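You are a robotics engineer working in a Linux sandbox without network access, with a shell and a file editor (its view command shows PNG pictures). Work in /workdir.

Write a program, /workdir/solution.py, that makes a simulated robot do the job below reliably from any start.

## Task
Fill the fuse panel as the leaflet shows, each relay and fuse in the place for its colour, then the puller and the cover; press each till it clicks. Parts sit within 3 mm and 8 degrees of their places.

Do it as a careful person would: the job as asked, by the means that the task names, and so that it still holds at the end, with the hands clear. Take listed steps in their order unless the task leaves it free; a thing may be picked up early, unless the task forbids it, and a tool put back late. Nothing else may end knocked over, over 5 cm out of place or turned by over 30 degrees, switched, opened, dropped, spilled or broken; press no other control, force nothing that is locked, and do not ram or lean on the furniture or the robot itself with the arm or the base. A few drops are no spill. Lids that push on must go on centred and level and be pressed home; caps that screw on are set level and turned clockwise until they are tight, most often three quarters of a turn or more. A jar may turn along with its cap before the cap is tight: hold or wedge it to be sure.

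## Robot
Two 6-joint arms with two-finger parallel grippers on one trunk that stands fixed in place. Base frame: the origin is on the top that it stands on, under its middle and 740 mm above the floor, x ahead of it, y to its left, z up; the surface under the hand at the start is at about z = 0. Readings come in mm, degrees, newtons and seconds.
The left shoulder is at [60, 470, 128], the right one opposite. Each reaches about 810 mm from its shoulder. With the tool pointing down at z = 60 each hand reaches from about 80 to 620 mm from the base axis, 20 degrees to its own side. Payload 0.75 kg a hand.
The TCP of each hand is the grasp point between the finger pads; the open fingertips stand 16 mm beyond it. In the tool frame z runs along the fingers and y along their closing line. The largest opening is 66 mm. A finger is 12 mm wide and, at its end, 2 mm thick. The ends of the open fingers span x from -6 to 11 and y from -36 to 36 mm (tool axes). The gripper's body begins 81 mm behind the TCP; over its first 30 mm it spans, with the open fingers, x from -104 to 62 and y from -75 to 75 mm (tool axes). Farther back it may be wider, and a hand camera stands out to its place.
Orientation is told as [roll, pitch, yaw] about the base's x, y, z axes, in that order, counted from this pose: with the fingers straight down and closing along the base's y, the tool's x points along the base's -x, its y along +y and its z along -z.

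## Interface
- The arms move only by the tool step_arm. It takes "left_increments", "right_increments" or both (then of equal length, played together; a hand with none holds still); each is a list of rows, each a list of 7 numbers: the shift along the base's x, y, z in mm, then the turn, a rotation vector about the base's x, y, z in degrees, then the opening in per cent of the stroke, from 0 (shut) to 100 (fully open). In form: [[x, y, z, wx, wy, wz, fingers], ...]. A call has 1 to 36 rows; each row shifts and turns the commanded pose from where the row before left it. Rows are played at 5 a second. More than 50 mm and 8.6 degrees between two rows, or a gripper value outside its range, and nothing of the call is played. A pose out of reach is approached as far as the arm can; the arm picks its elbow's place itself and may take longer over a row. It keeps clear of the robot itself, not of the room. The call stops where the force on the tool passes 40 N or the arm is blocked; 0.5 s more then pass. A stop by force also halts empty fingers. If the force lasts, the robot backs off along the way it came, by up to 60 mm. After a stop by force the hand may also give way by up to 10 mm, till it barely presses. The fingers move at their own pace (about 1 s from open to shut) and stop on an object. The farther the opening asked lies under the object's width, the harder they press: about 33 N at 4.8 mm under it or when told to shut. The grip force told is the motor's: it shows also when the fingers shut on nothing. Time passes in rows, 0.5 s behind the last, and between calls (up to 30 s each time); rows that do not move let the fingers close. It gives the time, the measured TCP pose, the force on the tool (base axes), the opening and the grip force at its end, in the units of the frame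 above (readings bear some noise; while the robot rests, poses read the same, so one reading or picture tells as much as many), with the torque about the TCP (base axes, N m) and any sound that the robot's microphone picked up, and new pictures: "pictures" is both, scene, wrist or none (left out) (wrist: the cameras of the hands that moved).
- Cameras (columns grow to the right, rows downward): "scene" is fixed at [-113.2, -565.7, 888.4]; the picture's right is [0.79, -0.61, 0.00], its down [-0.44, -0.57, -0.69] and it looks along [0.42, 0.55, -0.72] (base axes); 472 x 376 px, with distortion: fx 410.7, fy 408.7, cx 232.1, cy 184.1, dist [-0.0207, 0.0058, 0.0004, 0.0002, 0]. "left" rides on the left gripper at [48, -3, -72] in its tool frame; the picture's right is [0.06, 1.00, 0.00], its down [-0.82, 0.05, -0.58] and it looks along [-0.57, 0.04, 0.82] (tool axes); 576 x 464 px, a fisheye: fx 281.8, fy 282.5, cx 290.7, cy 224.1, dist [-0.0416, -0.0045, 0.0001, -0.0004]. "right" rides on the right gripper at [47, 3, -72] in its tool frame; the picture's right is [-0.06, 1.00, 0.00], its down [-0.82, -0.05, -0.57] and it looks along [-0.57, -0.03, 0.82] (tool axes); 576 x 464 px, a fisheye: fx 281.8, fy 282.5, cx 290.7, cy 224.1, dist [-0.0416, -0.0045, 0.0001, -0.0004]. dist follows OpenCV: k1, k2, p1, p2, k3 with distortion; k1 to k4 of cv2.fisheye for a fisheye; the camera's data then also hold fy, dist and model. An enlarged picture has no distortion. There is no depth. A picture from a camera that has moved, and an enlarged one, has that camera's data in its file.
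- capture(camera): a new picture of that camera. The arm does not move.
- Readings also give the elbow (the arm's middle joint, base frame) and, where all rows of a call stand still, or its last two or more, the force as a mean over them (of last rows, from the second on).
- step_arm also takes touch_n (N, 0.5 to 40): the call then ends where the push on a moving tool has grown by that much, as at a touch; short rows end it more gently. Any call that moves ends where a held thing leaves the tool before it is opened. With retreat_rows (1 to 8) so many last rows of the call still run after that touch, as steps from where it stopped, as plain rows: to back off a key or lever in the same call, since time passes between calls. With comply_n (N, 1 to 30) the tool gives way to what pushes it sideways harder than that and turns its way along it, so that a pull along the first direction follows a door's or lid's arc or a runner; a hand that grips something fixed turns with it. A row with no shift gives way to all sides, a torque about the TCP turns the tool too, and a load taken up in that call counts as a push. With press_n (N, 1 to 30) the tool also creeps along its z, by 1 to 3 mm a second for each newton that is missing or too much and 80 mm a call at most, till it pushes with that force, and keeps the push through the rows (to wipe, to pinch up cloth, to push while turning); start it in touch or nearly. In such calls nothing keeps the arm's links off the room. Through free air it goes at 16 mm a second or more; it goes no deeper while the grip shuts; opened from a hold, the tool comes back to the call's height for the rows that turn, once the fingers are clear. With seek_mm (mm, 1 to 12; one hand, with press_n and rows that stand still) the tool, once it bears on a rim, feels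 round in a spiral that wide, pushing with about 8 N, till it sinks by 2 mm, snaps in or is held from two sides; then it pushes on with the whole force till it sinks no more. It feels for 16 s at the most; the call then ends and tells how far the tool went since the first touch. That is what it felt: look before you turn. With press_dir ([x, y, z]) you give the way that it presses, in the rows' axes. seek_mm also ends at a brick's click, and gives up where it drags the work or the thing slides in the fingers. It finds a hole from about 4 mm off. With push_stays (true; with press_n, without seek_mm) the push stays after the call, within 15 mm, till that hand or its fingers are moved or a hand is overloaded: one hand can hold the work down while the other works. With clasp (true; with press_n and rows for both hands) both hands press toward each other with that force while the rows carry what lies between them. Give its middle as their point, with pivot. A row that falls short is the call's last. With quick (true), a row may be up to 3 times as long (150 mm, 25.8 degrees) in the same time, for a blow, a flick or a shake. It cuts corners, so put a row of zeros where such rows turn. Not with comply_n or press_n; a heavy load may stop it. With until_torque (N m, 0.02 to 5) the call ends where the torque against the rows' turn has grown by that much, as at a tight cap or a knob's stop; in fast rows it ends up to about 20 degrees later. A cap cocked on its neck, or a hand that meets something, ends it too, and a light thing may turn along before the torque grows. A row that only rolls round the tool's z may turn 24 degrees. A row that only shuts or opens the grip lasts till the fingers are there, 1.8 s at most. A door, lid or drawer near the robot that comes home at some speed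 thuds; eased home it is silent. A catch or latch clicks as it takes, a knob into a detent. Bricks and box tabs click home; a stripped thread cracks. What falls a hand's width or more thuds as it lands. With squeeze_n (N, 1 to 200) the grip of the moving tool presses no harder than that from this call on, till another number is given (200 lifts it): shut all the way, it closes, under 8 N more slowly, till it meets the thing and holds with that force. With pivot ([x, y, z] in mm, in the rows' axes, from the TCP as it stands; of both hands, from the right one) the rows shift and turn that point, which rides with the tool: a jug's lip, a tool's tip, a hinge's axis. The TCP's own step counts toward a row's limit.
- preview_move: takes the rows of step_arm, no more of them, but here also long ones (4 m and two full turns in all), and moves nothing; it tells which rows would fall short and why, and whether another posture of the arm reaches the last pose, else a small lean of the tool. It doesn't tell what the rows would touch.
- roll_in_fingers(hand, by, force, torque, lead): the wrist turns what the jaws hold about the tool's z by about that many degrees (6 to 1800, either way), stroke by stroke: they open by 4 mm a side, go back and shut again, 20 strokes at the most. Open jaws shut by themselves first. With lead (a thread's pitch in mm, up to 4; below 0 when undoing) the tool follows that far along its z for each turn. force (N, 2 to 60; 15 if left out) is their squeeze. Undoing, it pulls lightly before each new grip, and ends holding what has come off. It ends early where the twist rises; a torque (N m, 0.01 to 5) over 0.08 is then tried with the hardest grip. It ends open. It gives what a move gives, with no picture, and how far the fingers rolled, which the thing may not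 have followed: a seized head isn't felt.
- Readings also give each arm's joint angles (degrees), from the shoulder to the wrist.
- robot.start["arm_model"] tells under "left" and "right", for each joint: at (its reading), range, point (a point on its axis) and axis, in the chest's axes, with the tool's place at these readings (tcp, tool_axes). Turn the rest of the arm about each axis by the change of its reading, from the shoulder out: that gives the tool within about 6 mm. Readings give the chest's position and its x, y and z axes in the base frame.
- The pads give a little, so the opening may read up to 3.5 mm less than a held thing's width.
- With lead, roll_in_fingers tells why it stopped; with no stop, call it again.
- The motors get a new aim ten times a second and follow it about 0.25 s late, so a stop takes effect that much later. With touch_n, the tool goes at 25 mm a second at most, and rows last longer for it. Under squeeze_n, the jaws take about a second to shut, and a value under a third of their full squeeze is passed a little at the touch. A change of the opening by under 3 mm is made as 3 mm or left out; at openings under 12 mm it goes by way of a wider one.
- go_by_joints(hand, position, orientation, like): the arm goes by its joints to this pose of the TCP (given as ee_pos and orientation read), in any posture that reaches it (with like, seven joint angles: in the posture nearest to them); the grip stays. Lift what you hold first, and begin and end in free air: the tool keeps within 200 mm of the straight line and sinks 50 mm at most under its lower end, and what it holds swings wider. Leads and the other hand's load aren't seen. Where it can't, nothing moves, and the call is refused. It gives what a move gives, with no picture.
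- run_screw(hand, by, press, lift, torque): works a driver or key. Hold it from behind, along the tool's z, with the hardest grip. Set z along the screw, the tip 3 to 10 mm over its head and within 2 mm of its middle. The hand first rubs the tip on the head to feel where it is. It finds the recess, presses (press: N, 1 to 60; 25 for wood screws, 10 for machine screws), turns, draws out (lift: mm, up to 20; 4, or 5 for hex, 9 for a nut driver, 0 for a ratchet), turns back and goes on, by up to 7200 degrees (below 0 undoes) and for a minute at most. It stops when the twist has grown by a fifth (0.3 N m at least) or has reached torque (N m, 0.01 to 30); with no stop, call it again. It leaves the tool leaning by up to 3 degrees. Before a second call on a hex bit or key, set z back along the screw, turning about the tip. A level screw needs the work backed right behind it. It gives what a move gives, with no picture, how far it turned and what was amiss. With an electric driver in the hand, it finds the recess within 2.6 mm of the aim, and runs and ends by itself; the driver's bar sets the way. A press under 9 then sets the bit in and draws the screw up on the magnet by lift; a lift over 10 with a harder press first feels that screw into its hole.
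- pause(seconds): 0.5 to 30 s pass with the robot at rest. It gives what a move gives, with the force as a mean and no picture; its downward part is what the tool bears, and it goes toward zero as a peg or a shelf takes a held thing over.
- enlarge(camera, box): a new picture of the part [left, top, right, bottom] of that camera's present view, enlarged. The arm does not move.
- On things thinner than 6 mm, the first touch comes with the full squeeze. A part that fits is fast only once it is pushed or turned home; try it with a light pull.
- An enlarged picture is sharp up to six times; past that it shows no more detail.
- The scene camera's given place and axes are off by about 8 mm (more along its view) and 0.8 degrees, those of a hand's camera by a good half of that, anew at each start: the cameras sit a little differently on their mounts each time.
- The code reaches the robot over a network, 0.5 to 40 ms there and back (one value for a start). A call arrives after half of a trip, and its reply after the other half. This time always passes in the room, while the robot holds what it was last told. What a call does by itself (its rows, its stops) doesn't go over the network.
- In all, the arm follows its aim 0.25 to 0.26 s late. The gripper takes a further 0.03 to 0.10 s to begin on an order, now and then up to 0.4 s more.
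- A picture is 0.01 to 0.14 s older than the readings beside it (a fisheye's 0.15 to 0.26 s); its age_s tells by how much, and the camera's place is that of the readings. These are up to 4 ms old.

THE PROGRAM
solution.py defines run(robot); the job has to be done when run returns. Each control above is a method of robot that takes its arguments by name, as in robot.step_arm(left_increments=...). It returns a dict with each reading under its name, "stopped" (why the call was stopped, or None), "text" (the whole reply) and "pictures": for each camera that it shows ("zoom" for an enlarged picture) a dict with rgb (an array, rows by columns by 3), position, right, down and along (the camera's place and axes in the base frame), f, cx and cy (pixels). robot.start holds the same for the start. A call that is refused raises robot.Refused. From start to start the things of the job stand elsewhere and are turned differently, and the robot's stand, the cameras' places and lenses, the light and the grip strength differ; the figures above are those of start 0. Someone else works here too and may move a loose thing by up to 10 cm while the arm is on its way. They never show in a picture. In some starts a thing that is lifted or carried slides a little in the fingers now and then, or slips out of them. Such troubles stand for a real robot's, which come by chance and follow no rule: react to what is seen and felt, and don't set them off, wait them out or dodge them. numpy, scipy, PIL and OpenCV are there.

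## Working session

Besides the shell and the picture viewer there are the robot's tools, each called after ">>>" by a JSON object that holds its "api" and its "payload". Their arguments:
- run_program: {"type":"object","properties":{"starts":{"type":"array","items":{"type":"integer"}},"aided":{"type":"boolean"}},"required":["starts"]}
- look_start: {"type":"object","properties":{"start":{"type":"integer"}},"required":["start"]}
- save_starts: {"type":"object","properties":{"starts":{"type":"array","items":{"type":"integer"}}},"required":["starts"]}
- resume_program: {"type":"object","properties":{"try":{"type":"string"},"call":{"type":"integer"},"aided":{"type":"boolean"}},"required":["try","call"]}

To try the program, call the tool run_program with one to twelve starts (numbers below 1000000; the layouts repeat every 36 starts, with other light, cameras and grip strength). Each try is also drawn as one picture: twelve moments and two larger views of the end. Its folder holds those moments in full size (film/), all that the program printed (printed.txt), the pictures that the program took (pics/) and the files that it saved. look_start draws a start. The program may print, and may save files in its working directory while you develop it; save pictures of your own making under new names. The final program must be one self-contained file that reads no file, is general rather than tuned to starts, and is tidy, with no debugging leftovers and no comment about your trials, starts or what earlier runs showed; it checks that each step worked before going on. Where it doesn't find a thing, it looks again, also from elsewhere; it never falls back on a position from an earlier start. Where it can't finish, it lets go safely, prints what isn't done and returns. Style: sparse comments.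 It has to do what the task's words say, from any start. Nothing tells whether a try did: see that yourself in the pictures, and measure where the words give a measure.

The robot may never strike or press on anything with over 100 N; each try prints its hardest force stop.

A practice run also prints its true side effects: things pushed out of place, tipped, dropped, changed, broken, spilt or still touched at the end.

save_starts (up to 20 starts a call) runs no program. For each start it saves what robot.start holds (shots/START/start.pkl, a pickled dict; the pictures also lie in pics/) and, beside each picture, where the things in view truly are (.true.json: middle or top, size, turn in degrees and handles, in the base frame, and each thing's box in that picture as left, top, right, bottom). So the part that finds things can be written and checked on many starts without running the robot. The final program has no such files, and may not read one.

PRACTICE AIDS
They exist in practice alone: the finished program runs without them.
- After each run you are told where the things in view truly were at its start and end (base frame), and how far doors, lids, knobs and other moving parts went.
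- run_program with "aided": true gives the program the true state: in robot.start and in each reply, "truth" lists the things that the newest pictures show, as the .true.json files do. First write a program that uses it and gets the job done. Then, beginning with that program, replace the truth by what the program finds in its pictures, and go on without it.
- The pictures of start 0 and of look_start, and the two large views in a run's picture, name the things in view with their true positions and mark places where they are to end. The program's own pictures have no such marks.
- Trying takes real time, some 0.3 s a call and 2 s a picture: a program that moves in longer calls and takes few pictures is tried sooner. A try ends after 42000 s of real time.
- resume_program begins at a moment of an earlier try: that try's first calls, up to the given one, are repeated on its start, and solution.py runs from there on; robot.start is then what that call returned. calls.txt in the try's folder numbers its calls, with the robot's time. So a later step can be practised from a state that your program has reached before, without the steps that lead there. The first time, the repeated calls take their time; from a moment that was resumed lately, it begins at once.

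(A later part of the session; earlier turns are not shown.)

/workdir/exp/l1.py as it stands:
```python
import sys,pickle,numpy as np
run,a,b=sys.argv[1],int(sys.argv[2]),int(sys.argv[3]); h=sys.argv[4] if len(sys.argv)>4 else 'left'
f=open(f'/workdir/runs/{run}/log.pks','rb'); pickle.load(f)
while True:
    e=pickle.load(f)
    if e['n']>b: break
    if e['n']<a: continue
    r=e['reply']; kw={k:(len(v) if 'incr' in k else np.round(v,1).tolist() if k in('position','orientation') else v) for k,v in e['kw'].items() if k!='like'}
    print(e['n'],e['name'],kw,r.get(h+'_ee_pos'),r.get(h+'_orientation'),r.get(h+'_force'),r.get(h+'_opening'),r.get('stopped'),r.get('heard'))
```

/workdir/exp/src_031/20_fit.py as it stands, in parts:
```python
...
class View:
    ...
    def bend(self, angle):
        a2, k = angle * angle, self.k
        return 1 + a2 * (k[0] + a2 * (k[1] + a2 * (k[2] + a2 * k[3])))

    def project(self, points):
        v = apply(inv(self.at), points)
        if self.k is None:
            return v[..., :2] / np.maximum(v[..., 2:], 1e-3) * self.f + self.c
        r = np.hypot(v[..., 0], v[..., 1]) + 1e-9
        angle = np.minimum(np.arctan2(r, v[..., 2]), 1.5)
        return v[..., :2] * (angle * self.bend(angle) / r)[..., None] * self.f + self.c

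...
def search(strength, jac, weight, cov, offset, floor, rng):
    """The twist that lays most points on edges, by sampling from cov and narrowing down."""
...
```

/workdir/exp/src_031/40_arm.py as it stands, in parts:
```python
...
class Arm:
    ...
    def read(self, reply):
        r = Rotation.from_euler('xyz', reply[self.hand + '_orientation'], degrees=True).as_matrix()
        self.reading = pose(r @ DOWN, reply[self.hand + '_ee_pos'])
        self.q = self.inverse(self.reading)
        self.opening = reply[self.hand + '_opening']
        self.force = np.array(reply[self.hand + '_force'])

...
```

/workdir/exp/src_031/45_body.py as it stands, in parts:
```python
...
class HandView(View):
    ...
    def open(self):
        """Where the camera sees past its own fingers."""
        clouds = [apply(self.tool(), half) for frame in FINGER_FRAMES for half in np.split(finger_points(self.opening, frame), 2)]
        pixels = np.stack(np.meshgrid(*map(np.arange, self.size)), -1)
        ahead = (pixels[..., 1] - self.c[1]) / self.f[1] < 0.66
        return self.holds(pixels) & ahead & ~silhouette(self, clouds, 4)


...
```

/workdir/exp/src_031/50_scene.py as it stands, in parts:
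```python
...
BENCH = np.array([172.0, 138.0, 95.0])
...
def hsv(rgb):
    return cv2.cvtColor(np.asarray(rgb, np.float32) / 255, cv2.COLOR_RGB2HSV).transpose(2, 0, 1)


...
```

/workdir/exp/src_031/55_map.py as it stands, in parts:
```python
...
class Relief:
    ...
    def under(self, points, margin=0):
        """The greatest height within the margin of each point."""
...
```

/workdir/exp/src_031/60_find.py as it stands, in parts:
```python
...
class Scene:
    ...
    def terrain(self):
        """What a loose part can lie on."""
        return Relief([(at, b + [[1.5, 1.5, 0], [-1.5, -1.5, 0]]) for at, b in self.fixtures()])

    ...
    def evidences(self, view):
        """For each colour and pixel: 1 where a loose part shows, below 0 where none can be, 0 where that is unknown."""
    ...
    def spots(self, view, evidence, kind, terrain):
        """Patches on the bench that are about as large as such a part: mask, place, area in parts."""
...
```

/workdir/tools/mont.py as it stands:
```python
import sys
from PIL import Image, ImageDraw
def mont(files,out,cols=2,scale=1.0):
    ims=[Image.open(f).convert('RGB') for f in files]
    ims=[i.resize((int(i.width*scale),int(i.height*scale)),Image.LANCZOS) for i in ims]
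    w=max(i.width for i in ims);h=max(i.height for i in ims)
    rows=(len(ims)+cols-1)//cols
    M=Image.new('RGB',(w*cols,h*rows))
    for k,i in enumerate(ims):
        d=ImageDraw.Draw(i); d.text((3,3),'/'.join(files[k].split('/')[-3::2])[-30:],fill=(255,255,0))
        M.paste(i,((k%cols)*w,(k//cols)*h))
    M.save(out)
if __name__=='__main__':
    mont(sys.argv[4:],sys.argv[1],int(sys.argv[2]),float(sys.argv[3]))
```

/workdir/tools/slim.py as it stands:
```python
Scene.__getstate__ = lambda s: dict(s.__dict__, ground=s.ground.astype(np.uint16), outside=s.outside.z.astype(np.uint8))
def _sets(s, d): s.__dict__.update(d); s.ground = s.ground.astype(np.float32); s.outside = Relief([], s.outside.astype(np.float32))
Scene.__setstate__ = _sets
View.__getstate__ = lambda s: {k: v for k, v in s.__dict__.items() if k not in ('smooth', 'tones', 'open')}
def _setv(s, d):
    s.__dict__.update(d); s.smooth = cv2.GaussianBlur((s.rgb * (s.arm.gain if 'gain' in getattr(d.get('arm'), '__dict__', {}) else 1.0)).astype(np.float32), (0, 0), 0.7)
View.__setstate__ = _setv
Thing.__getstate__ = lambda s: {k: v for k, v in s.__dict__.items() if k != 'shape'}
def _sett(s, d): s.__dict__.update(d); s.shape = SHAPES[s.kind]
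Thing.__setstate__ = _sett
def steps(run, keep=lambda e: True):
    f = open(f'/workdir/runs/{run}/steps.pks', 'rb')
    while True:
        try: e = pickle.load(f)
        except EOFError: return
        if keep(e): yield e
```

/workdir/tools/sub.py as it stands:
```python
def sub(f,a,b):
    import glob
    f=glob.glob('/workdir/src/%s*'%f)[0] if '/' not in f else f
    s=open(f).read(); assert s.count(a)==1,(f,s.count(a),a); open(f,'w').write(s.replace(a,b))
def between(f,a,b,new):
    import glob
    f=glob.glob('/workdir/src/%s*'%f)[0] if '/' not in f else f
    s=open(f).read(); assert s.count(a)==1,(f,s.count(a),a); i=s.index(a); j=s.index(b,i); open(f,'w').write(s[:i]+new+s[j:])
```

```bash
cd /workdir && sed -n '/^\[307\]/,/^\[320\]/p' runs/031_start82/trace.txt | cut -c1-150; awk '/INSTALL 6/{p=1} /INSTALL 7/{p=0} p' runs/031_start82/trace.txt | grep -v line_up | cut -c1-175 | head -24; cd runs/031_start82; python3 /workdir/tools/mont.py /workdir/v/a.jpg 3 0.62 t0678_close.jpg t0680_behold.jpg t0713_behold.jpg t0719_look_in_hand.jpg t0749_close.jpg t0793_close.jpg
```

```text
[307]   examine teal[196, -19, 7]0.90
[311]     fit sight right 0.87 n643 [-0.   1.7  1.3  0.6 -0.1  0.2]
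[312]     seen teal[196, 36, 8]0.85
[312]   pick teal[196, 36, 8]0.85 left axis 0 open+10 tilt 0 skew 0
[315]     fit behold left 0.82 n135 [-1.3  2.9  1.9 -0.3 -0.2 -0.2]
[317]     line_up [ 0.1 -0.2  1.1]
[319]     grip left 0.0 21.6 32.9 [0.2 0.  6.6]
[321]     fit look_in_hand left 0.86 n147 [-0.1 -1.  -1.5  1.1 -0.3  0.2]
[321]   hand over at [210.   0. 120.]
[323]     fit look_in_hand left 0.89 n151 [ 0.1  0.3 -0.1  2.  -0.3  0.8]
[327]     fit hand_over right 0.79 n103 [ 2.8  0.2 -2.1 -1.2  0.4 -1. ]
[329]     line_up [ 0.1 -1.  -0.3]
[331]     grip right 0.0 14.1 32.9 [-3.6 -6.   0. ]
[336]     fit look_in_hand right 0.92 n147 [ 0.6 -0.4 -0.5 -1.1  1.1 -0.3]
[336]     stripe 0 0.98
[336]     stripe 0 0.98
[336]   plug in right axis 1 depth 9.5 yaw 1
[339]     fit look_in_hand right 0.83 n131 [-0.2  0.   0.3  0.1 -1.  -0. ]
[339]     stripe 0 1.62
[339]     stripe 0 1.62
[340]     fit sight right 0.88 n576 [-1.  -0.4 -0.5  0.1 -0.3  0.2]
[342]     line_up [ 0.1  0.5 -0.4]
[344]     fit sight right 0.88 n540 [ 0.1  0.2 -0.3  0.  -0.   0. ]
[348]     line_up [-0.1  0.2 -0.4]
[350]     fit sight right 0.88 n543 [ 0.   0.   0.3  0.1 -0.  -0. ]
[352]     push 6 [ 0.4 -0.   5.3  0.4 -0.3  0.1] [ 2.6  3.6 12.5] [] 
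[353]     push 12 [ 0.4  0.1  5.2  0.5 -0.2 -0. ] [ 0.1 -0.6 14.6] [] 
[354]     push 19 [ 0.3 -0.1  4.   0.6  0.1 -0.2] [-2.8 -5.  18.8] [] 
[355]     push 26 [ 0.4 -0.3  3.3  0.9  0.5 -0.5] [-0.9 -4.3 24.8] [] 
[356]     push 32 [ 0.2 -0.1 -0.2  0.7  0.8 -0.7] [ 6.7  6.5 31.6] ['snap'] 
[357]     push 0 [ 0.4 -0.2 -0.3  0.7  0.7 -0.7] [-0.1  0.7  1.2] ['snap'] 
[359]   plugged True
[359] INSTALL 5 ('fuse', 'orange') t=541 real=508 wait=473
[359]   examine orange?[471, 249, 5]1.06
[362]     fit sight left 0.00 n0 [0. 0. 0. 0. 0. 0.]
[363]     seen orange[470, 248, 4]0.99
[363]   pick orange[470, 248, 4]0.99 left axis 0 open+10 tilt 0 skew 0
[365]     fit behold left 0.86 n136 [ 0.2  1.  -0.5  0.2  0.   0.1]
[367]     line_up [-0.9 -0.4 -1.3]
[369]     grip left 0.0 27.5 32.9 [-1.7  0.4  8.4]
[371]     fit look_in_hand left 0.92 n139 [ 0.2  0.7  2.   4.  -0.3 -0.7]
[371]   set down [188.  -23.9  17.5]
[375]   pick orange[194, -18, 4]0.90 right axis 0 open+10 tilt 0 skew 0
[379]     fit behold right 0.99 n174 [-1.6  0.3 -1.6  0.3  0.1  0. ]
[383]     line_up [-0.3  0.2 -0.2]
[385]     grip right 0.0 27.5 33.4 [-1.3 -0.6  6.6]
[387]     fit look_in_hand right 0.90 n132 [ 0.1  1.  -0.2  3.1 -0.2 -0.5]
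[387]   hand over at [210.   0. 120.]
[390]     fit look_in_hand right 0.92 n143 [-0.1 -0.1  0.1  0.4  0.4  0.7]
[393]     fit hand_over left 0.90 n92 [ 2.9 -0.1  2.1 -0.2  0.2  0.5]
[395]     line_up [-1.1  0.1  0.3]
[397]     grip left 0.0 7.8 33.0 [-1.8  6.2  1.2]
[402]     fit look_in_hand left 0.88 n99 [-1.2 -0.1 -0.9 -0.7  2.5  0.5]
[402]   plug in left axis 1 depth 11.1 yaw 3
[404]     fit look_in_hand left 0.94 n105 [-0.3 -0.2  1.6 -0.7 -3.5 -0.3]
[405]     fit sight left 0.93 n466 [ 0.8  1.4  0.4  0.1 -0.1  0.3]
[411]     line_up [-0.4 -0.2 -0.4]
[413]     fit sight left 0.94 n444 [ 0.4 -0.   0.5 -0.  -0.1  0. ]
[415]     push 6 [ 0.5 -0.2  4.2 -0.  -0.1 -0. ] [-3.   7.8  8.8] [] 
[416]     push 12 [ 0.8 -0.2  2.   0.1 -0.  -0. ] [-0.3  0.5 10. ] [] 
[417]     push 19 [ 0.7 -0.  -0.4 -0.  -0.1  0. ] [ 0.1  2.1 13.3] ['snap'] 
[418]     push 26 [ 0.7 -0.  -0.5 -0.  -0.1  0. ] [ 2.6 -4.6 25.4] ['snap'] 
[419]     push 0 [ 0.4 -0.2 -0.4 -0.  -0.1  0. ] [-1.2  1.2 -0.1] ['snap'] 
[421]   plugged True
[421] INSTALL 6 ('fuse', 'yellow') t=640 real=599 wait=560
[421]   examine yellow?[279, 113, 9]1.05
[423]     fit sight left 0.87 n550 [0.  1.3 0.6 0.1 0.  0.2]
[424]     seen yellow[278, 106, 10]0.84
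[424]   pick yellow[278, 106, 10]0.84 left axis 2 open+10 tilt 0 skew 0
[426]     fit behold left 0.86 n157 [-0.4 -0.8  0.9 -0.1 -0.2 -0.4]
[428]     line_up [ 0.2 -0.2  0.8]
[430]     grip left 0.0 36.4 10.3 [-1.3  0.5  5.1]
[432]     fit look_in_hand left 0.61 n65 [-3.   0.3  2.   0.9  2.4  2.3]
[432]     fit look_in_hand left 0.73 n81 [-5.9 -1.7  1.6  0.9  0.6 11.2]
[432]   set down [186.4  -4.4  18.5]
[433] TROUBLE the yellow fuse slipped out of the left hand
[433]   recover
[436]   examine yellow?[402, 117, 5]0.96
[438]     fit sight left 0.70 n107 [ 2.8 -1.   0.6 -0.  -0.   0.5]
[439]     seen yellow[401, 116, 4]0.99
[439]   pick yellow[401, 116, 4]0.99 left axis 0 open+11 tilt 10 skew 15
[441]     fit behold left 0.91 n136 [ 0.4 -1.  -0.  -0.2  0.2 -0.1]
[443]     line_up [ 0.5 -0.1 -0.4]
[445]     grip left 0.0 28.1 32.7 [0.4 2.  9.8]
[447]     fit look_in_hand left 0.93 n138 [ 0.5  0.9  1.7  5.1 -3.9 -0.4]
[447]   hand over at [210.   0. 120.]
[449]     fit look_in_hand left 0.86 n128 [-0.1 -0.4  0.1 -0.1 -0.  -0.7]
[452]     fit hand_over right 0.75 n77 [ 3.2  2.3 -0.4  0.2 -0.2  0.1]
[456]     line_up [ 0.4 -0.9  0. ]
[458]     grip right 0.0 7.1 33.3 [-2.6 -6.5 -0.2]
[463]     fit look_in_hand right 0.91 n104 [-0.3 -0.1  0.7 -0.2  2.6 -0.1]
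[463]   plug in right axis 1 depth 12.7 yaw 177
[466]     fit look_in_hand right 0.92 n106 [ 0.7  0.1  0.8  0.6 -1.2 -0.2]
[467]     fit sight right 0.77 n460 [ 0.2  1.4  0.5  0.3 -0.5  0. ]
[475]     line_up [-0.3  1.   1.7]
[477]     fit sight right 0.78 n443 [-0.2 -0.2  0.4 -0.2 -0.   0.1]
[485]     line_up [-0.2 -0.1 -0.8]
[487]     fit sight right 0.74 n431 [ 0.3 -0.2 -0.1  0.  -0.  -0. ]
[489]     push 6 [-0.3  0.3  5.6  0.5  0.1 -0.1] [-2.8 -9.3  6.5] [] 
[490]     push 12 [-0.5  0.2  5.   0.5  0.4 -0.3] [-2.3 -8.8 13.1] [] 
[491]     push 19 [-0.5  0.4  0.2  0.7  1.1 -0.6] [ 1.8 -0.5 18.3] ['snap'] 
[492]     push 26 [-0.7  0.4  0.2  0.8  1.2 -0.6] [ 4.9  9.2 27.5] ['snap'] 
[493]     push 0 [-0.4  0.3  0.1  0.6  1.4 -0.7] [ -4.9 -12.6  -5.4] ['snap'] 
[495]   plugged True
[495] INSTALL 7 ('fuse', 'blue') t=735 real=683 wait=641
[495]   examine blue?[449, -148, 5]0.94
[498]     fit sight right 0.86 n24 [ 2.7 -0.2 -1.2 -0.1 -0.2 -0.3]
[499]     seen blue[446, -151, 4]1.00
[499]   pick blue[446, -151, 4]1.00 right axis 0 open+10 tilt 0 skew 0
[501]     fit behold right 0.89 n153 [ 0.5 -1.6  0.6 -0.4  0.2  0.1]
[505]     line_up [-0.2 -0.1 -0.4]
[507]     grip right 0.0 27.5 33.3 [0.7 0.8 6.6]
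[509]     fit look_in_hand right 0.93 n143 [ 0.  -1.5  0.1 -3.9 -0.   0. ]
[509]   hand over at [210.   0. 120.]
[511]     fit look_in_hand right 0.90 n138 [ 0.   2.1 -0.3  4.8  0.1  0.2]
[514]     fit hand_over left 0.84 n84 [-2.3 -1.1 -0.1 -0.3 -0.5  0.2]
[516]     line_up [-0.5  0.1  0.5]
[518]     grip left 0.0 7.8 32.9 [-0.4  5.   0.2]
[523]     fit look_in_hand left 0.93 n105 [-0.6 -0.6 -1.1 -1.6  0.8  0.3]
[523]   plug in left axis 1 depth 10.9 yaw 1
[525]     fit look_in_hand left 0.91 n101 [-1.   0.3  1.1 -0.1  1.   1.1]
[526]     fit sight left 0.93 n495 [0.7 1.2 0.3 0.  0.  0.3]
[530]     line_up [ 0.1 -0.2 -0.7]
[532]     fit sight left 0.93 n478 [ 0.3 -0.2  0.4 -0.1 -0.   0. ]
[534]     push 6 [-0.1  0.5  6.4 -0.2 -0.2  0.2] [-2.3  3.5 10.6] [] 
[535]     push 12 [ 0.   0.4  4.8 -0.2 -0.2  0.3] [-0.3 -0.5 15.8] [] 
[536]     push 19 [0.2 0.6 0.1 0.1 0.1 0.4] [-0.2 -0.8 15.6] ['snap'] 
[537]     push 26 [0.3 0.7 0.1 0.1 0.1 0.4] [ 0.8 -0.2 23.3] ['snap'] 
[538]     push 0 [0.1 0.5 0.1 0.4 0.1 0.5] [-5.3 10.9  0.9] ['snap'] 
[540]   plugged True
[540] INSTALL 8 ('fuse', 'green') t=791 real=724 wait=681
[540]   examine green?[467, 87, 5]1.06
[542]     fit sight left 0.00 n0 [0. 0. 0. 0. 0. 0.]
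[543]     seen green[466, 87, 4]0.90
[543]   pick green[466, 87, 4]0.90 left axis 0 open+10 tilt 0 skew 0
[545]     fit behold left 0.91 n149 [ 0.5  1.8 -1.6  0.1 -0.2 -0. ]
[551]     line_up [-1.3 -0.6  1.6]
[553]     grip left 0.0 27.7 32.5 [ 3.2 -1.9  6.7]
[555]     fit look_in_hand left 0.93 n138 [0.1 0.7 1.2 3.8 0.2 0.3]
[555]   hand over at [170.   0. 120.]
[557]     fit look_in_hand left 0.92 n138 [-0.1 -0.1  0.1  0.5  0.   0.2]
[560]     fit hand_over right 0.82 n80 [ 1.2  1.6 -0.7  0.   0.4 -0.7]
[564]     line_up [ 0.1 -0.4  0.5]
[566]     grip right 0.0 7.7 33.0 [-2.4 -6.4  0.5]
[571]     fit look_in_hand right 0.94 n107 [ 0.4 -0.4  0.  -0.7  1.1 -0.5]
[571]   plug in right axis 1 depth 12.1 yaw 1
[573]     fit look_in_hand right 0.86 n96 [-1.3 -0.1  1.8  0.4  2.5 -1.4]
[574]     fit sight right 0.88 n546 [ 0.   0.9  0.3  0.3 -0.1  0.1]
[582]     line_up [ 0.2  0.1 -2.6]
[584]     fit sight right 0.92 n546 [-0.   0.   0.1 -0.  -0.1  0. ]
[586]     push 6 [-0.3  1.1  6.2  0.4  0.3 -0.6] [ 1.7  0.6 12.1] [] 
[587]     push 12 [ 0.   0.9  4.9  0.5  0.6 -0.8] [ 0.7 -0.7 17.2] [] 
[588]     push 19 [-0.2  0.8  0.9  0.7  1.1 -1. ] [ 3.1  2.3 19.8] ['snap'] 
[589]     push 26 [-0.3  0.7  0.8  0.9  1.6 -1.3] [ 0.6 -4.5 23.4] ['snap'] 
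[590]     push 0 [-0.1  0.6  0.7  0.9  1.6 -1.3] [ 0.7 -0.4  2.1] ['snap'] 
[592]   plugged True
[592] INSTALL 9 ('fuse', 'red') t=848 real=769 wait=724
[592]   examine red?[410, -34, 5]1.06
[594]     fit sight right 0.85 n409 [ 0.5 -0.7 -0.6  0.2 -0.5  0.1]
[595]     seen red[408, -35, 4]0.83
[595]   pick red[408, -35, 4]0.83 right axis 2 open+10 tilt 0 skew 0
[598]     fit behold right 0.95 n179 [-0.7 -0.2 -1.  -0.2 -0.1  0.1]
[600]     line_up [-0.3  1.1 -0.5]
[602]     grip right 0.0 32.6 9.4 [6.4 9.2 8. ]
[604]     fit look_in_hand right 0.89 n168 [ 0.4  1.6  0.3 -0.8  0.4  3. ]
[604]   set down [188.2 -92.9  17.5]
[610]   pick red[194, -98, 7]0.90 right axis 0 open+10 tilt 0 skew 0
[612]     fit behold right 0.82 n140 [-1.  -4.7 -0.5 -0.2  0.5  0.2]
[614]     line_up [0.2 0.8 0.5]
[616]     eased [-0.9 -3.   1. ]
[617]     grip right 0.0 27.5 33.0 [-1.4 -3.5  1.5]
[619]     fit look_in_hand right 0.86 n128 [-0.1 -1.8  0.1  0.4 -0.   0.3]
[619]   hand over at [170.   0. 120.]
[621]     fit look_in_hand right 0.94 n145 [ 0.   0.5 -0.2  0.7 -0.7 -0.7]
[624]     fit hand_over left 0.87 n87 [-3.   1.1  0.1 -0.1  0.3  0.6]
[626]     line_up [-0.4 -1.  -0.9]
[628]     grip left 0.0 7.8 32.7 [-1.   6.5 -0.7]
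[633]     fit look_in_hand left 0.92 n104 [-0.9 -0.7  0.2 -1.9  0.8  0.1]
[633]   plug in left axis 1 depth 12.2 yaw 1
[635]     fit look_in_hand left 0.82 n95 [-1.3 -0.2  1.3 -0.7  2.1 -0.2]
[636]     fit sight left 0.91 n538 [ 1.3  0.9  0.5  0.  -0.1  0.2]
[642]     line_up [ 0.5  0.3 -0.6]
[644]     fit sight left 0.93 n503 [ 0.1  0.   0.3  0.  -0.   0. ]
[646]     push 6 [-0.5  0.2  6.2  0.   0.2  0.1] [ 0.8 -3.1 15.3] [] 
[647]     push 12 [-0.5  0.3  5.9 -0.1  0.1  0.1] [ 2.6 -4.2 18.1] [] 
[648]     push 19 [-0.7  0.2  4.9 -0.1  0.2  0.1] [ 0.7 -1.8 22.3] [] 
[649]     push 26 [-0.3  0.4  0.7 -0.1  0.5  0.3] [ 0.5  0.3 24.3] ['snap'] 
[650]     push 0 [-0.6  0.2  0.8 -0.1  0.6  0.1] [-5.2  9.1 -2.5] ['snap'] 
[652]   plugged True
[652] INSTALL 10 ('fuse', 'yellow') t=947 real=838 wait=789
[652]   examine yellow?[182, -16, 11]0.60
[655]     fit sight right 0.81 n742 [ 0.2  1.3  1.1  0.4 -0.3  0.1]
[656]     seen 
[675] survey 10 [317.8 -13.8   0.    0.   -0.    0.2] [array([ 0.6, -0.5,  0.1, -0.6,  0.1, -3.9]), array([-1.2, -0.6,  0.9,  3.2, -1.1,  4.5])] carri
[675]   examine yellow?[279, 107, 10]0.55
[677]     fit sight left 0.84 n640 [ 0.5  0.5  0.8  0.1 -0.   0.3]
[678]     seen yellow[277, 107, 10]0.84
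[678]   pick yellow[277, 107, 10]0.84 left axis 2 open+10 tilt 0 skew 0
[680]     fit behold left 0.88 n164 [-0.5 -0.8  0.9 -0.1 -0.2 -0.3]
[682]     line_up [0.4 0.2 1.4]
[684]     grip left 0.0 37.1 9.5 [ 0.7 -1.7 10.5]
[686] TROUBLE the fingers missed it
[686]   recover
[688]   examine yellow[278, 107, 9]0.84
[690]     fit sight left 0.83 n681 [ 0.3  3.  -0.9  0.4 -0.2  0.3]
[691]     fit pullers left 0.42 n27 [-5.6 -3.2 -0.   0.3 -0.2 -0.2]
[691]     seen yellow[278, 107, 10]0.81 brown?[327, 169, 27]0.15
[691]   pick yellow[278, 107, 10]0.81 left axis 2 open+10 tilt 20 skew 0
[693]     fit behold left 0.85 n152 [-0.7  3.  -0.6 -0.4  0.8  0.8]
[697]     line_up [-0.1 -0.2 -0.4]
[699]     grip left 0.0 32.5 9.8 [-0.7  1.7  0.8]
[701]     STOPPED stopped in row 5 (left hand): the held thing left the tool; the commanded pose is now the measured one
[701] TROUBLE the left hand was stopped: stopped in row 5 (left hand): the held thing left the tool; the commanded pose is now the measured one
[701]   recover
[705]   examine yellow?[270, 100, 17]0.60
[707]     fit sight left 0.86 n688 [0.2 0.7 0.6 0.1 0.  0.2]
[708]     seen brown?[327, 169, 27]0.15 yellow?[282, 108, 22]0.38
[708]   examine yellow?[282, 108, 22]0.38
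[710]     fit sight left 0.82 n739 [ 0.4  3.  -1.2  0.4 -0.3  0.3]
[711]     seen yellow[280, 107, 10]0.75 brown?[327, 169, 27]0.36
[711]   pick yellow[280, 107, 10]0.75 left axis 2 open+10 tilt 20 skew 0
[713]     fit behold left 0.87 n119 [-0.6 -0.4 -1.3  0.   2.3 -0.1]
[715]     line_up [-0.4 -0.3  0.7]
[717]     grip left 0.0 34.7 9.7 [-4.1  7.4  2.6]
[719]     fit look_in_hand left 0.65 n73 [-4.  -0.3  1.5 -0.4 -0.1 -0.7]
[719]     fit look_in_hand left 0.70 n78 [-2.8 -8.5  0.9 -0.2 -0.2  1.5]
[719]   set down [187.3   1.4  24.4]
[720] TROUBLE the yellow fuse slipped out of the left hand
[720]   recover
[723]   examine yellow?[183, -18, 11]0.60
[726]     fit sight right 0.81 n747 [ 0.4  1.5  1.2  0.3 -0.5  0.1]
[727]     seen brown?[327, 169, 27]0.36
[746] survey 10 [317.8 -13.8   0.    0.   -0.    0.2] [array([ 0.6, -0.5,  0.1, -0.6,  0.1, -3.9]), array([-1.2, -0.6,  0.9,  3.2, -1.1,  4.5])] carri
[746]   examine yellow?[280, 106, 10]0.92
[748]     fit sight left 0.85 n661 [ 0.5  0.8  0.6  0.1 -0.   0.3]
[749]     seen 
[768] survey 10 [317.8 -13.8   0.    0.   -0.    0.2] [array([ 0.6, -0.5,  0.1, -0.6,  0.1, -3.9]), array([-1.2, -0.6,  0.9,  3.2, -1.1,  4.5])] carri
[768]   examine yellow?[278, 106, 11]0.44
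[770]     fit sight left 0.85 n666 [ 0.7  0.1  1.  -0.  -0.   0.3]
[771]     seen 
[790] survey 10 [317.8 -13.8   0.    0.   -0.    0.2] [array([ 0.6, -0.5,  0.1, -0.6,  0.1, -3.9]), array([-1.2, -0.6,  0.9,  3.2, -1.1,  4.5])] carri
[790]   examine yellow?[280, 105, 11]0.55
[792]     fit sight left 0.85 n674 [0.8 0.8 0.8 0.  0.  0.3]
[793]     seen 
[794] END real=986
[421] INSTALL 6 ('fuse', 'yellow') t=640 real=599 wait=560
[421]   examine yellow?[279, 113, 9]1.05
[423]     fit sight left 0.87 n550 [0.  1.3 0.6 0.1 0.  0.2]
[424]     seen yellow[278, 106, 10]0.84
[424]   pick yellow[278, 106, 10]0.84 left axis 2 open+10 tilt 0 skew 0
[426]     fit behold left 0.86 n157 [-0.4 -0.8  0.9 -0.1 -0.2 -0.4]
[430]     grip left 0.0 36.4 10.3 [-1.3  0.5  5.1]
[432]     fit look_in_hand left 0.61 n65 [-3.   0.3  2.   0.9  2.4  2.3]
[432]     fit look_in_hand left 0.73 n81 [-5.9 -1.7  1.6  0.9  0.6 11.2]
[432]   set down [186.4  -4.4  18.5]
[433] TROUBLE the yellow fuse slipped out of the left hand
[433]   recover
[436]   examine yellow?[402, 117, 5]0.96
[438]     fit sight left 0.70 n107 [ 2.8 -1.   0.6 -0.  -0.   0.5]
[439]     seen yellow[401, 116, 4]0.99
[439]   pick yellow[401, 116, 4]0.99 left axis 0 open+11 tilt 10 skew 15
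[441]     fit behold left 0.91 n136 [ 0.4 -1.  -0.  -0.2  0.2 -0.1]
[445]     grip left 0.0 28.1 32.7 [0.4 2.  9.8]
[447]     fit look_in_hand left 0.93 n138 [ 0.5  0.9  1.7  5.1 -3.9 -0.4]
[447]   hand over at [210.   0. 120.]
[449]     fit look_in_hand left 0.86 n128 [-0.1 -0.4  0.1 -0.1 -0.  -0.7]
[452]     fit hand_over right 0.75 n77 [ 3.2  2.3 -0.4  0.2 -0.2  0.1]
[458]     grip right 0.0 7.1 33.3 [-2.6 -6.5 -0.2]
[463]     fit look_in_hand right 0.91 n104 [-0.3 -0.1  0.7 -0.2  2.6 -0.1]
```

View /workdir/v/a.jpg

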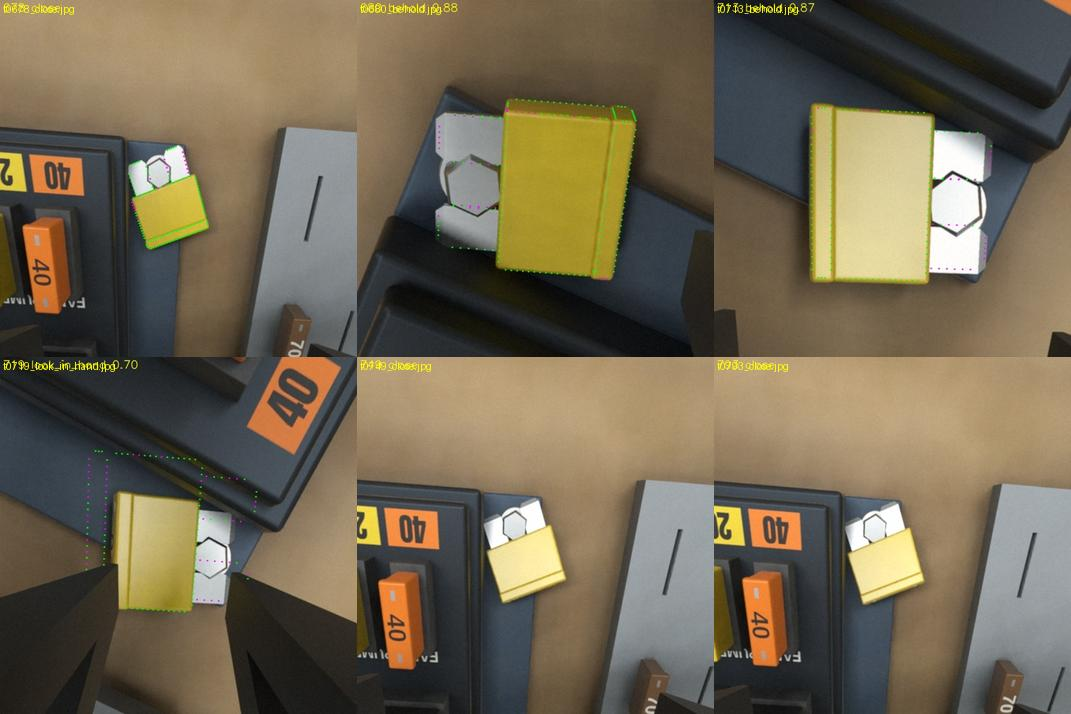

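```bash
cd /workdir && python3 tools/rerun.py 031_start82 src_031 && cat > exp/u1.py <<'E'
exec(open('/workdir/tools/replay.py').read())
ims=[]
for e in steps('031_start82',lambda e:e['name']=='update' and e['n'] in (678,711,749,771,793)):
    S=e['scene']; v,w=e['args']; ev=dict(S.evidences(v))['yellow']; u=v.project(np.array([279,107,13.])).astype(int)
    print(e['n'],[t[u[1],u[0]].round(2) for t in v.tones],v.rgb[u[1],u[0]],ev[u[1],u[0]],'outside',S.outside.under(np.array([279,107,13.])),[(p.round(),round(a,2)) for _,p,a in S.spots(v,ev,'fuse',S.terrain())])
E
python3 exp/u1.py
cat > exp/s7.py <<'E'
import re,glob,numpy as np
for f in sorted(glob.glob('/workdir/runs/0[23][0-9]*/trace.txt')):
    if f.split('/')[3][:3]<'024': continue
    lines=open(f).read().split('\n')
    for i,l in enumerate(lines):
        m=re.search(r'  pick (\w+)\S*?\[(.*?)\].* (left|right) axis (\d) open\+(\d+) tilt (\d+) skew (\d+)',l)
        if m and (m[4]=='2' or int(m[7])>0 or int(m[5])<10):
            rest=[]
            for k in lines[i+1:]:
                if re.search('  pick|INSTALL|examine',k): break
                rest.append(k)
            t=[k for k in rest if 'TROUBLE' in k]
            print(f.split('/')[3][:11],m[1],m[2],'ax',m[4],'o',m[5],'t',m[6],'s',m[7],t[0][13:50] if t else 'ok')
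E
python3 exp/s7.py > /tmp/s7.txt; grep -c . /tmp/s7.txt; grep "ax 2" /tmp/s7.txt | grep -v "yellow 27[0-9], 10\|yellow 280"; echo; grep -v "ax 2" /tmp/s7.txt | grep -v " ok"
```

```text
teal slim: the fingers missed it
yellow fuse: the yellow fuse slipped out of the left hand
yellow fuse: the fingers missed it
yellow fuse: the left hand was stopped: stopped in row 5 (left hand): the held thing left the tool; the commanded pose is now the measured one
the yellow fuse slipped out of the left hand
yellow fuse: the yellow fuse slipped out of the left hand
Giving up: not all things are to be found. Not done: yellow fuse, orange fuse, green fuse, white puller, clear cover
replayed to 794
678 [np.float32(46.81), np.float32(0.74), np.float32(1.08)] [202 179  60] 1.0 outside 0.0 [(array([277., 107.,  11.]), np.float64(1.09))]
711 [np.float32(47.48), np.float32(0.76), np.float32(1.1)] [183 158  48] 1.0 outside 0.0 [(array([279., 106.,  11.]), np.float64(1.1))]
749 [np.float32(38.34), np.float32(0.41), np.float32(0.98)] [252 239 169] -1.0 outside 0.0 []
771 [np.float32(38.19), np.float32(0.41), np.float32(0.97)] [255 241 173] -1.0 outside 0.0 []
793 [np.float32(37.2), np.float32(0.42), np.float32(0.97)] [253 237 167] -1.0 outside 0.0 []
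97
024_start10 red 408, -34, 4 ax 2 o 10 t 0 s 0 ok
024_start5 orange 410, 97, 4 ax 2 o 10 t 0 s 0 ok
024_start6 orange 404, 224, 4 ax 2 o 10 t 0 s 0 ok
024_start8 green 148, 344, 4 ax 2 o 10 t 10 s 0 ok
025_start12 yellow 269, 123, 4 ax 2 o 7 t 0 s 15 ok
025_start12 orange 304, 127, 4 ax 2 o 6 t 10 s 0 ok
025_start19 green 380, 359, 4 ax 2 o 6 t 10 s 0 ok
026_start15 green 303, 133, 4 ax 2 o 15 t 0 s 15 ok
026_start16 yellow 275, 274, 8 ax 2 o 10 t 14 s 0 ok
026_start39 orange 226, 155, 4 ax 2 o 10 t 0 s 0 ok
026_start46 red 409, -34, 4 ax 2 o 10 t 0 s 0 ok
026_start48 yellow 268, 123, 4 ax 2 o 7 t 0 s 15 ok
026_start48 orange 303, 127, 4 ax 2 o 6 t 10 s 0 ok
027_start41 purple 296, 1, 40 ax 2 o 10 t 8 s 0 ok
027_start41 orange 407, 94, 4 ax 2 o 10 t 0 s 0 ok
028_start72 red 231, 254, 4 ax 2 o 10 t 0 s 0 ok
028_start76 orange 372, 176, 4 ax 2 o 10 t 0 s 0 ok
028_start77 orange 408, 95, 4 ax 2 o 10 t 0 s 0 ok
028_start78 orange 405, 224, 4 ax 2 o 10 t 0 s 0 ok
029_start77 orange 411, 94, 4 ax 2 o 10 t 0 s 0 ok
029_start78 orange 404, 224, 4 ax 2 o 10 t 0 s 0 ok
029_start80 green 148, 343, 4 ax 2 o 10 t 10 s 0  the fingers missed it
029_start80 green 149, 340, 4 ax 2 o 10 t 10 s 0 ok
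031_start82 red 408, -35, 4 ax 2 o 10 t 0 s 0 ok
031_start84 yellow 269, 122, 4 ax 2 o 7 t 0 s 15 ok
031_start84 orange 304, 127, 4 ax 2 o 6 t 10 s 0 ok

024_start10 yellow 276, 107, 15 ax 0 o 2 t 32 s 0  the yellow fuse slipped out of the l
024_start8 green 150, 341, 4 ax 0 o 15 t 0 s 15  something is in the way of the left 
025_start18 blue 50, 85, 4 ax 0 o 16 t 20 s 18  it sits badly in the fingers
026_start46 yellow 274, 107, 18 ax 0 o 2 t 23 s 0  the yellow fuse slipped out of the l
026_start46 yellow 272, 106, 22 ax 1 o 13 t 25 s 10  the left hand was stopped: stopped i
027_start41 purple 295, 5, 42 ax 0 o 7 t 12 s 18  it does not lie as expected
027_start41 purple 285, -2, 38 ax 0 o 14 t 8 s 15  it does not lie as expected
028_start37 yellow 318, 47, 56 ax 0 o 6 t 10 s 0  the fingers missed it
```

```bash
cd /workdir && sed -i "s/r.get(h+'_opening'),/r.get(h+'_opening'),r.get(h+'_grip_force'),/" exp/l1.py && python3 exp/l1.py 031_start82 429 433 left | cut -c1-200; python3 exp/l1.py 031_start82 716 720 left | cut -c1-200; cat exp/t3.py | head -60
```

```text
429 step_arm {'left_increments': 2} [268.4, 109.6, 19.6] [0.6, 0.1, -74.5] [0.2, -1.8, 2.2] 43.0 0.1 None None
430 step_arm {'left_increments': 1, 'squeeze_n': 12} [265.6, 109.1, 18.7] [0.2, 0.1, -74.7] [-1.3, 0.5, 5.1] 36.4 10.3 None None
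431 step_arm {'left_increments': 5} [267.6, 109.4, 64.3] [0.1, 0.1, -74.5] [-0.1, 0.5, -4.8] 21.4 0.0 None None
432 enlarge {'camera': 'left', 'box': [199, 110, 381, 291]} None None None None None None None
433 step_arm {'left_increments': 13} [181.7, -4.2, 44.9] [2.4, -10.6, -95.8] [0.7, -1.3, 3.0] 0.0 25.7 None None
716 step_arm {'left_increments': 2} [262.4, 117.3, 19.6] [-2.1, 19.5, 108.4] [-4.1, 6.0, 0.4] 42.0 0.0 None None
717 step_arm {'left_increments': 1, 'squeeze_n': 12} [263.2, 116.9, 19.7] [-2.2, 19.2, 108.6] [-4.1, 7.4, 2.6] 34.7 9.7 None None
718 step_arm {'left_increments': 5} [263.7, 116.6, 65.1] [-2.2, 18.9, 109.0] [0.1, 0.2, -3.9] 18.9 0.1 None None
719 enlarge {'camera': 'left', 'box': [204, 70, 378, 244]} None None None None None None None
720 step_arm {'left_increments': 16} [182.9, 1.1, 49.4] [-1.7, 20.6, 85.4] [0.7, -2.8, 2.6] 0.0 22.3 None None
exec(open('/workdir/tools/data.py').read())
ims=[]; rows=[]; br=[]
for run in (sys.argv[1:] or RUNS[1:]):
    J,data=dataset(run); off=np.r_[J.panel.at[0,3]-315,0,0]; t0=time.time()
    H=J.hints(J.views); TT=[(k,np.array(t['centre'])) for k,t in J.truth]
    near=lambda th:min(TT,key=lambda t:np.linalg.norm(t[1]+off-th.middle()))
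    print(run,'%.1fs'%(time.time()-t0),'false hints',[(h.colour,h.middle().round().tolist(),float(round(h.merit,2))) for h in H if near(h)[0][1]!=h.colour or np.linalg.norm(near(h)[1]-h.middle())>20],
      'missed',[(k,c) for k,c in TT if not any(h.colour==k[1] and np.linalg.norm(c-h.middle())<20 for h in H)],'weakest true',sorted(float(round(h.merit,2)) for h in H if near(h)[0][1]==h.colour and np.linalg.norm(near(h)[1]-h.middle())<20)[:3])
    for e in data:
        if e['kind'] in('cover',): continue
        z=e['zoom']; t=e['truth']; c=np.array(t['centre']); t0=time.time(); F=J.parts(z); dt=time.time()-t0
        if e['kind']!='puller' and not any(f.colour==e['colour'] and np.linalg.norm(f.middle()-c)<15 for f in F): print('  MISSED',e['colour'],c); ims.append(overlay(z,text='NO '+e['colour']))
        for f in F:
            k,c=near(f); mid=apply(f.at,[0,0,(HEIGHT[f.kind]-BLADE)/2]); d=mid-c-off; tilt=np.arccos(np.abs(f.at[2,:3]).max().clip(0,1))/DEG
            _, sat, value = (tone[shade(z, [(f.at, BODY[f.kind])], -1.5) & z.open] for tone in z.tones)
            if f.kind=='cube' or f.colour in('orange','brown'): br.append((k[1] if np.linalg.norm(d)<12 else 'other-'+f.colour,np.median(value),np.percentile(value,80)))
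            if k[1]==f.colour: rows.append((f.merit,tilt,*d,dt))
            if k[1]!=f.colour or np.abs(d).max()>5 or not f.sure or (tilt>4 and c[2] in(4,8,14)):
                if len(ims)<24: print('  ',f.colour,f.sure,'true',k[1],c,'merit %.2f tilt %.0f'%(f.merit,tilt),d,e['reg'])
                im=overlay(z,Fit(f.shape,f.at,spread(.01,.01),[z],searches=0)); u=z.project(mid).astype(int).clip(110,z.size-110); im=im[u[1]-110:u[1]+110,u[0]-110:u[0]+110].copy(); cv2.putText(im,'%s %s'%(run[9:],f.colour),(3,14),0,.5,(255,255,0)); ims.append(im)
rows=np.array(rows); print(len(rows)); print(np.percentile(rows,[0,5,50,95,100],axis=0))
for c in sorted({b[0] for b in br}): print(c,np.percentile([b[1:] for b in br if b[0]==c],[0,50,100],axis=0).T.ravel())
if ims: sheet(ims[:24],cols=6,size=230)

print(len(ims))
```

```bash
cd /workdir && (time python3 exp/t3.py > /tmp/t3_old.txt) 2>&1 | grep real; cat > /tmp/ed.py <<'E'
exec(open('/workdir/tools/sub.py').read())
between('20','''        wood = ((hue > 24)''','''    def bend(''','''        wood = (hue > 24) & (hue < 55) & (sat > 0.32) & (sat < 0.58) & (value > 0.3)
        for reach in (self.f[0] / 20, self.f[0] / 48):
            sums = cv2.GaussianBlur(np.dstack([small, np.ones_like(hue)]) * wood[..., None], (0, 0), reach)
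            gain = (BENCH * (sums[..., 3:] + 0.02) / (sums[..., :3] + 0.02 * BENCH)).astype(np.float32)
            wood &= hsv(small * gain)[0] < 40
        return hsv(self.smooth * cv2.resize(gain, tuple(self.size)))

''')
E
python3 /tmp/ed.py; python3 exp/u1.py; python3 exp/t3.py > /tmp/t3_new.txt; diff <(sed 's/ [0-9.]*s false/ false/' /tmp/t3_old.txt | cut -c1-220) <(sed 's/ [0-9.]*s false/ false/' /tmp/t3_new.txt| cut -c1-220) | head -70
```

```text
real	0m38.042s
678 [np.float32(47.05), np.float32(0.74), np.float32(1.08)] [202 179  60] 1.0 outside 0.0 [(array([277., 107.,  11.]), np.float64(1.1))]
711 [np.float32(47.7), np.float32(0.76), np.float32(1.09)] [183 158  48] 1.0 outside 0.0 [(array([279., 106.,  11.]), np.float64(1.1))]
749 [np.float32(45.13), np.float32(0.41), np.float32(1.26)] [252 239 169] 0.877672 outside 0.0 [(array([277., 107.,  11.]), np.float64(1.11))]
771 [np.float32(45.52), np.float32(0.41), np.float32(1.24)] [255 241 173] 0.9811606 outside 0.0 [(array([276., 107.,  11.]), np.float64(1.11))]
793 [np.float32(44.33), np.float32(0.42), np.float32(1.24)] [253 237 167] 0.62646174 outside 0.0 [(array([277., 107.,  11.]), np.float64(1.11))]
1c1
< 019_start0 false hints [('brown', [324.0, 326.0, 21.0], 0.67), ('orange', [228.0, 261.0, 5.0], 0.17)] missed [] weakest true [0.77, 0.86, 0.89]
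---
> 019_start0 false hints [('brown', [324.0, 326.0, 21.0], 0.67), ('orange', [229.0, 260.0, 5.0], 0.17)] missed [] weakest true [0.76, 0.77, 0.89]
3,4c3,4
< 019_start10 false hints [('grey', [203.0, -85.0, 20.0], 0.29), ('brown', [331.0, 174.0, 21.0], 0.76)] missed [] weakest true [0.35, 0.71, 0.78]
<    brown False true yellow [270. 103.  12.] merit 0.49 tilt 0 [53.39 65.55 10.23] True
---
> 019_start10 false hints [('grey', [203.0, -85.0, 20.0], 0.29), ('brown', [331.0, 173.0, 21.0], 0.76)] missed [] weakest true [0.35, 0.71, 0.78]
>    yellow True true yellow [404. 115.   4.] merit 0.77 tilt 8 [-2.61  0.68  0.83] True
6c6
<    grey False true grey [466. -68.  14.] merit 0.67 tilt 38 [ 4.29 13.06 12.35] True
---
>    grey False true grey [466. -68.  14.] merit 0.51 tilt 45 [0.77 4.56 3.48] True
10c10
<    green True true green [460. 105.   4.] merit 0.97 tilt 0 [ 0.72  6.14 -0.15] False
---
>    green True true green [460. 105.   4.] merit 0.98 tilt 0 [ 0.72  6.14 -0.15] False
14,18c14,18
< [[ 0.56  0.   -5.46 -5.3  -2.15  0.13]
<  [ 0.75  0.   -2.16 -1.99 -0.35  0.13]
<  [ 0.94  0.    0.38  0.33 -0.15  0.33]
<  [ 1.   19.36  2.15  3.61  0.    0.74]
<  [ 1.   44.91  9.05 13.06 12.35  1.13]]
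---
> [[ 0.51  0.   -5.46 -5.3  -2.15  0.13]
>  [ 0.75  0.   -2.24 -1.99 -0.35  0.14]
>  [ 0.94  0.    0.4   0.33 -0.15  0.34]
>  [ 1.   19.36  1.95  3.61  0.    0.75]
>  [ 1.   45.09  9.05  6.14 10.6   1.17]]
20c20
< grey [0.65 0.81 0.86 0.75 0.86 0.88]
---
> grey [0.65 0.82 0.86 0.75 0.87 0.88]
22,23d21
< other-brown [0.56 0.56 0.56 0.71 0.71 0.71]
< other-grey [0.86 0.86 0.86 0.87 0.87 0.87]
```

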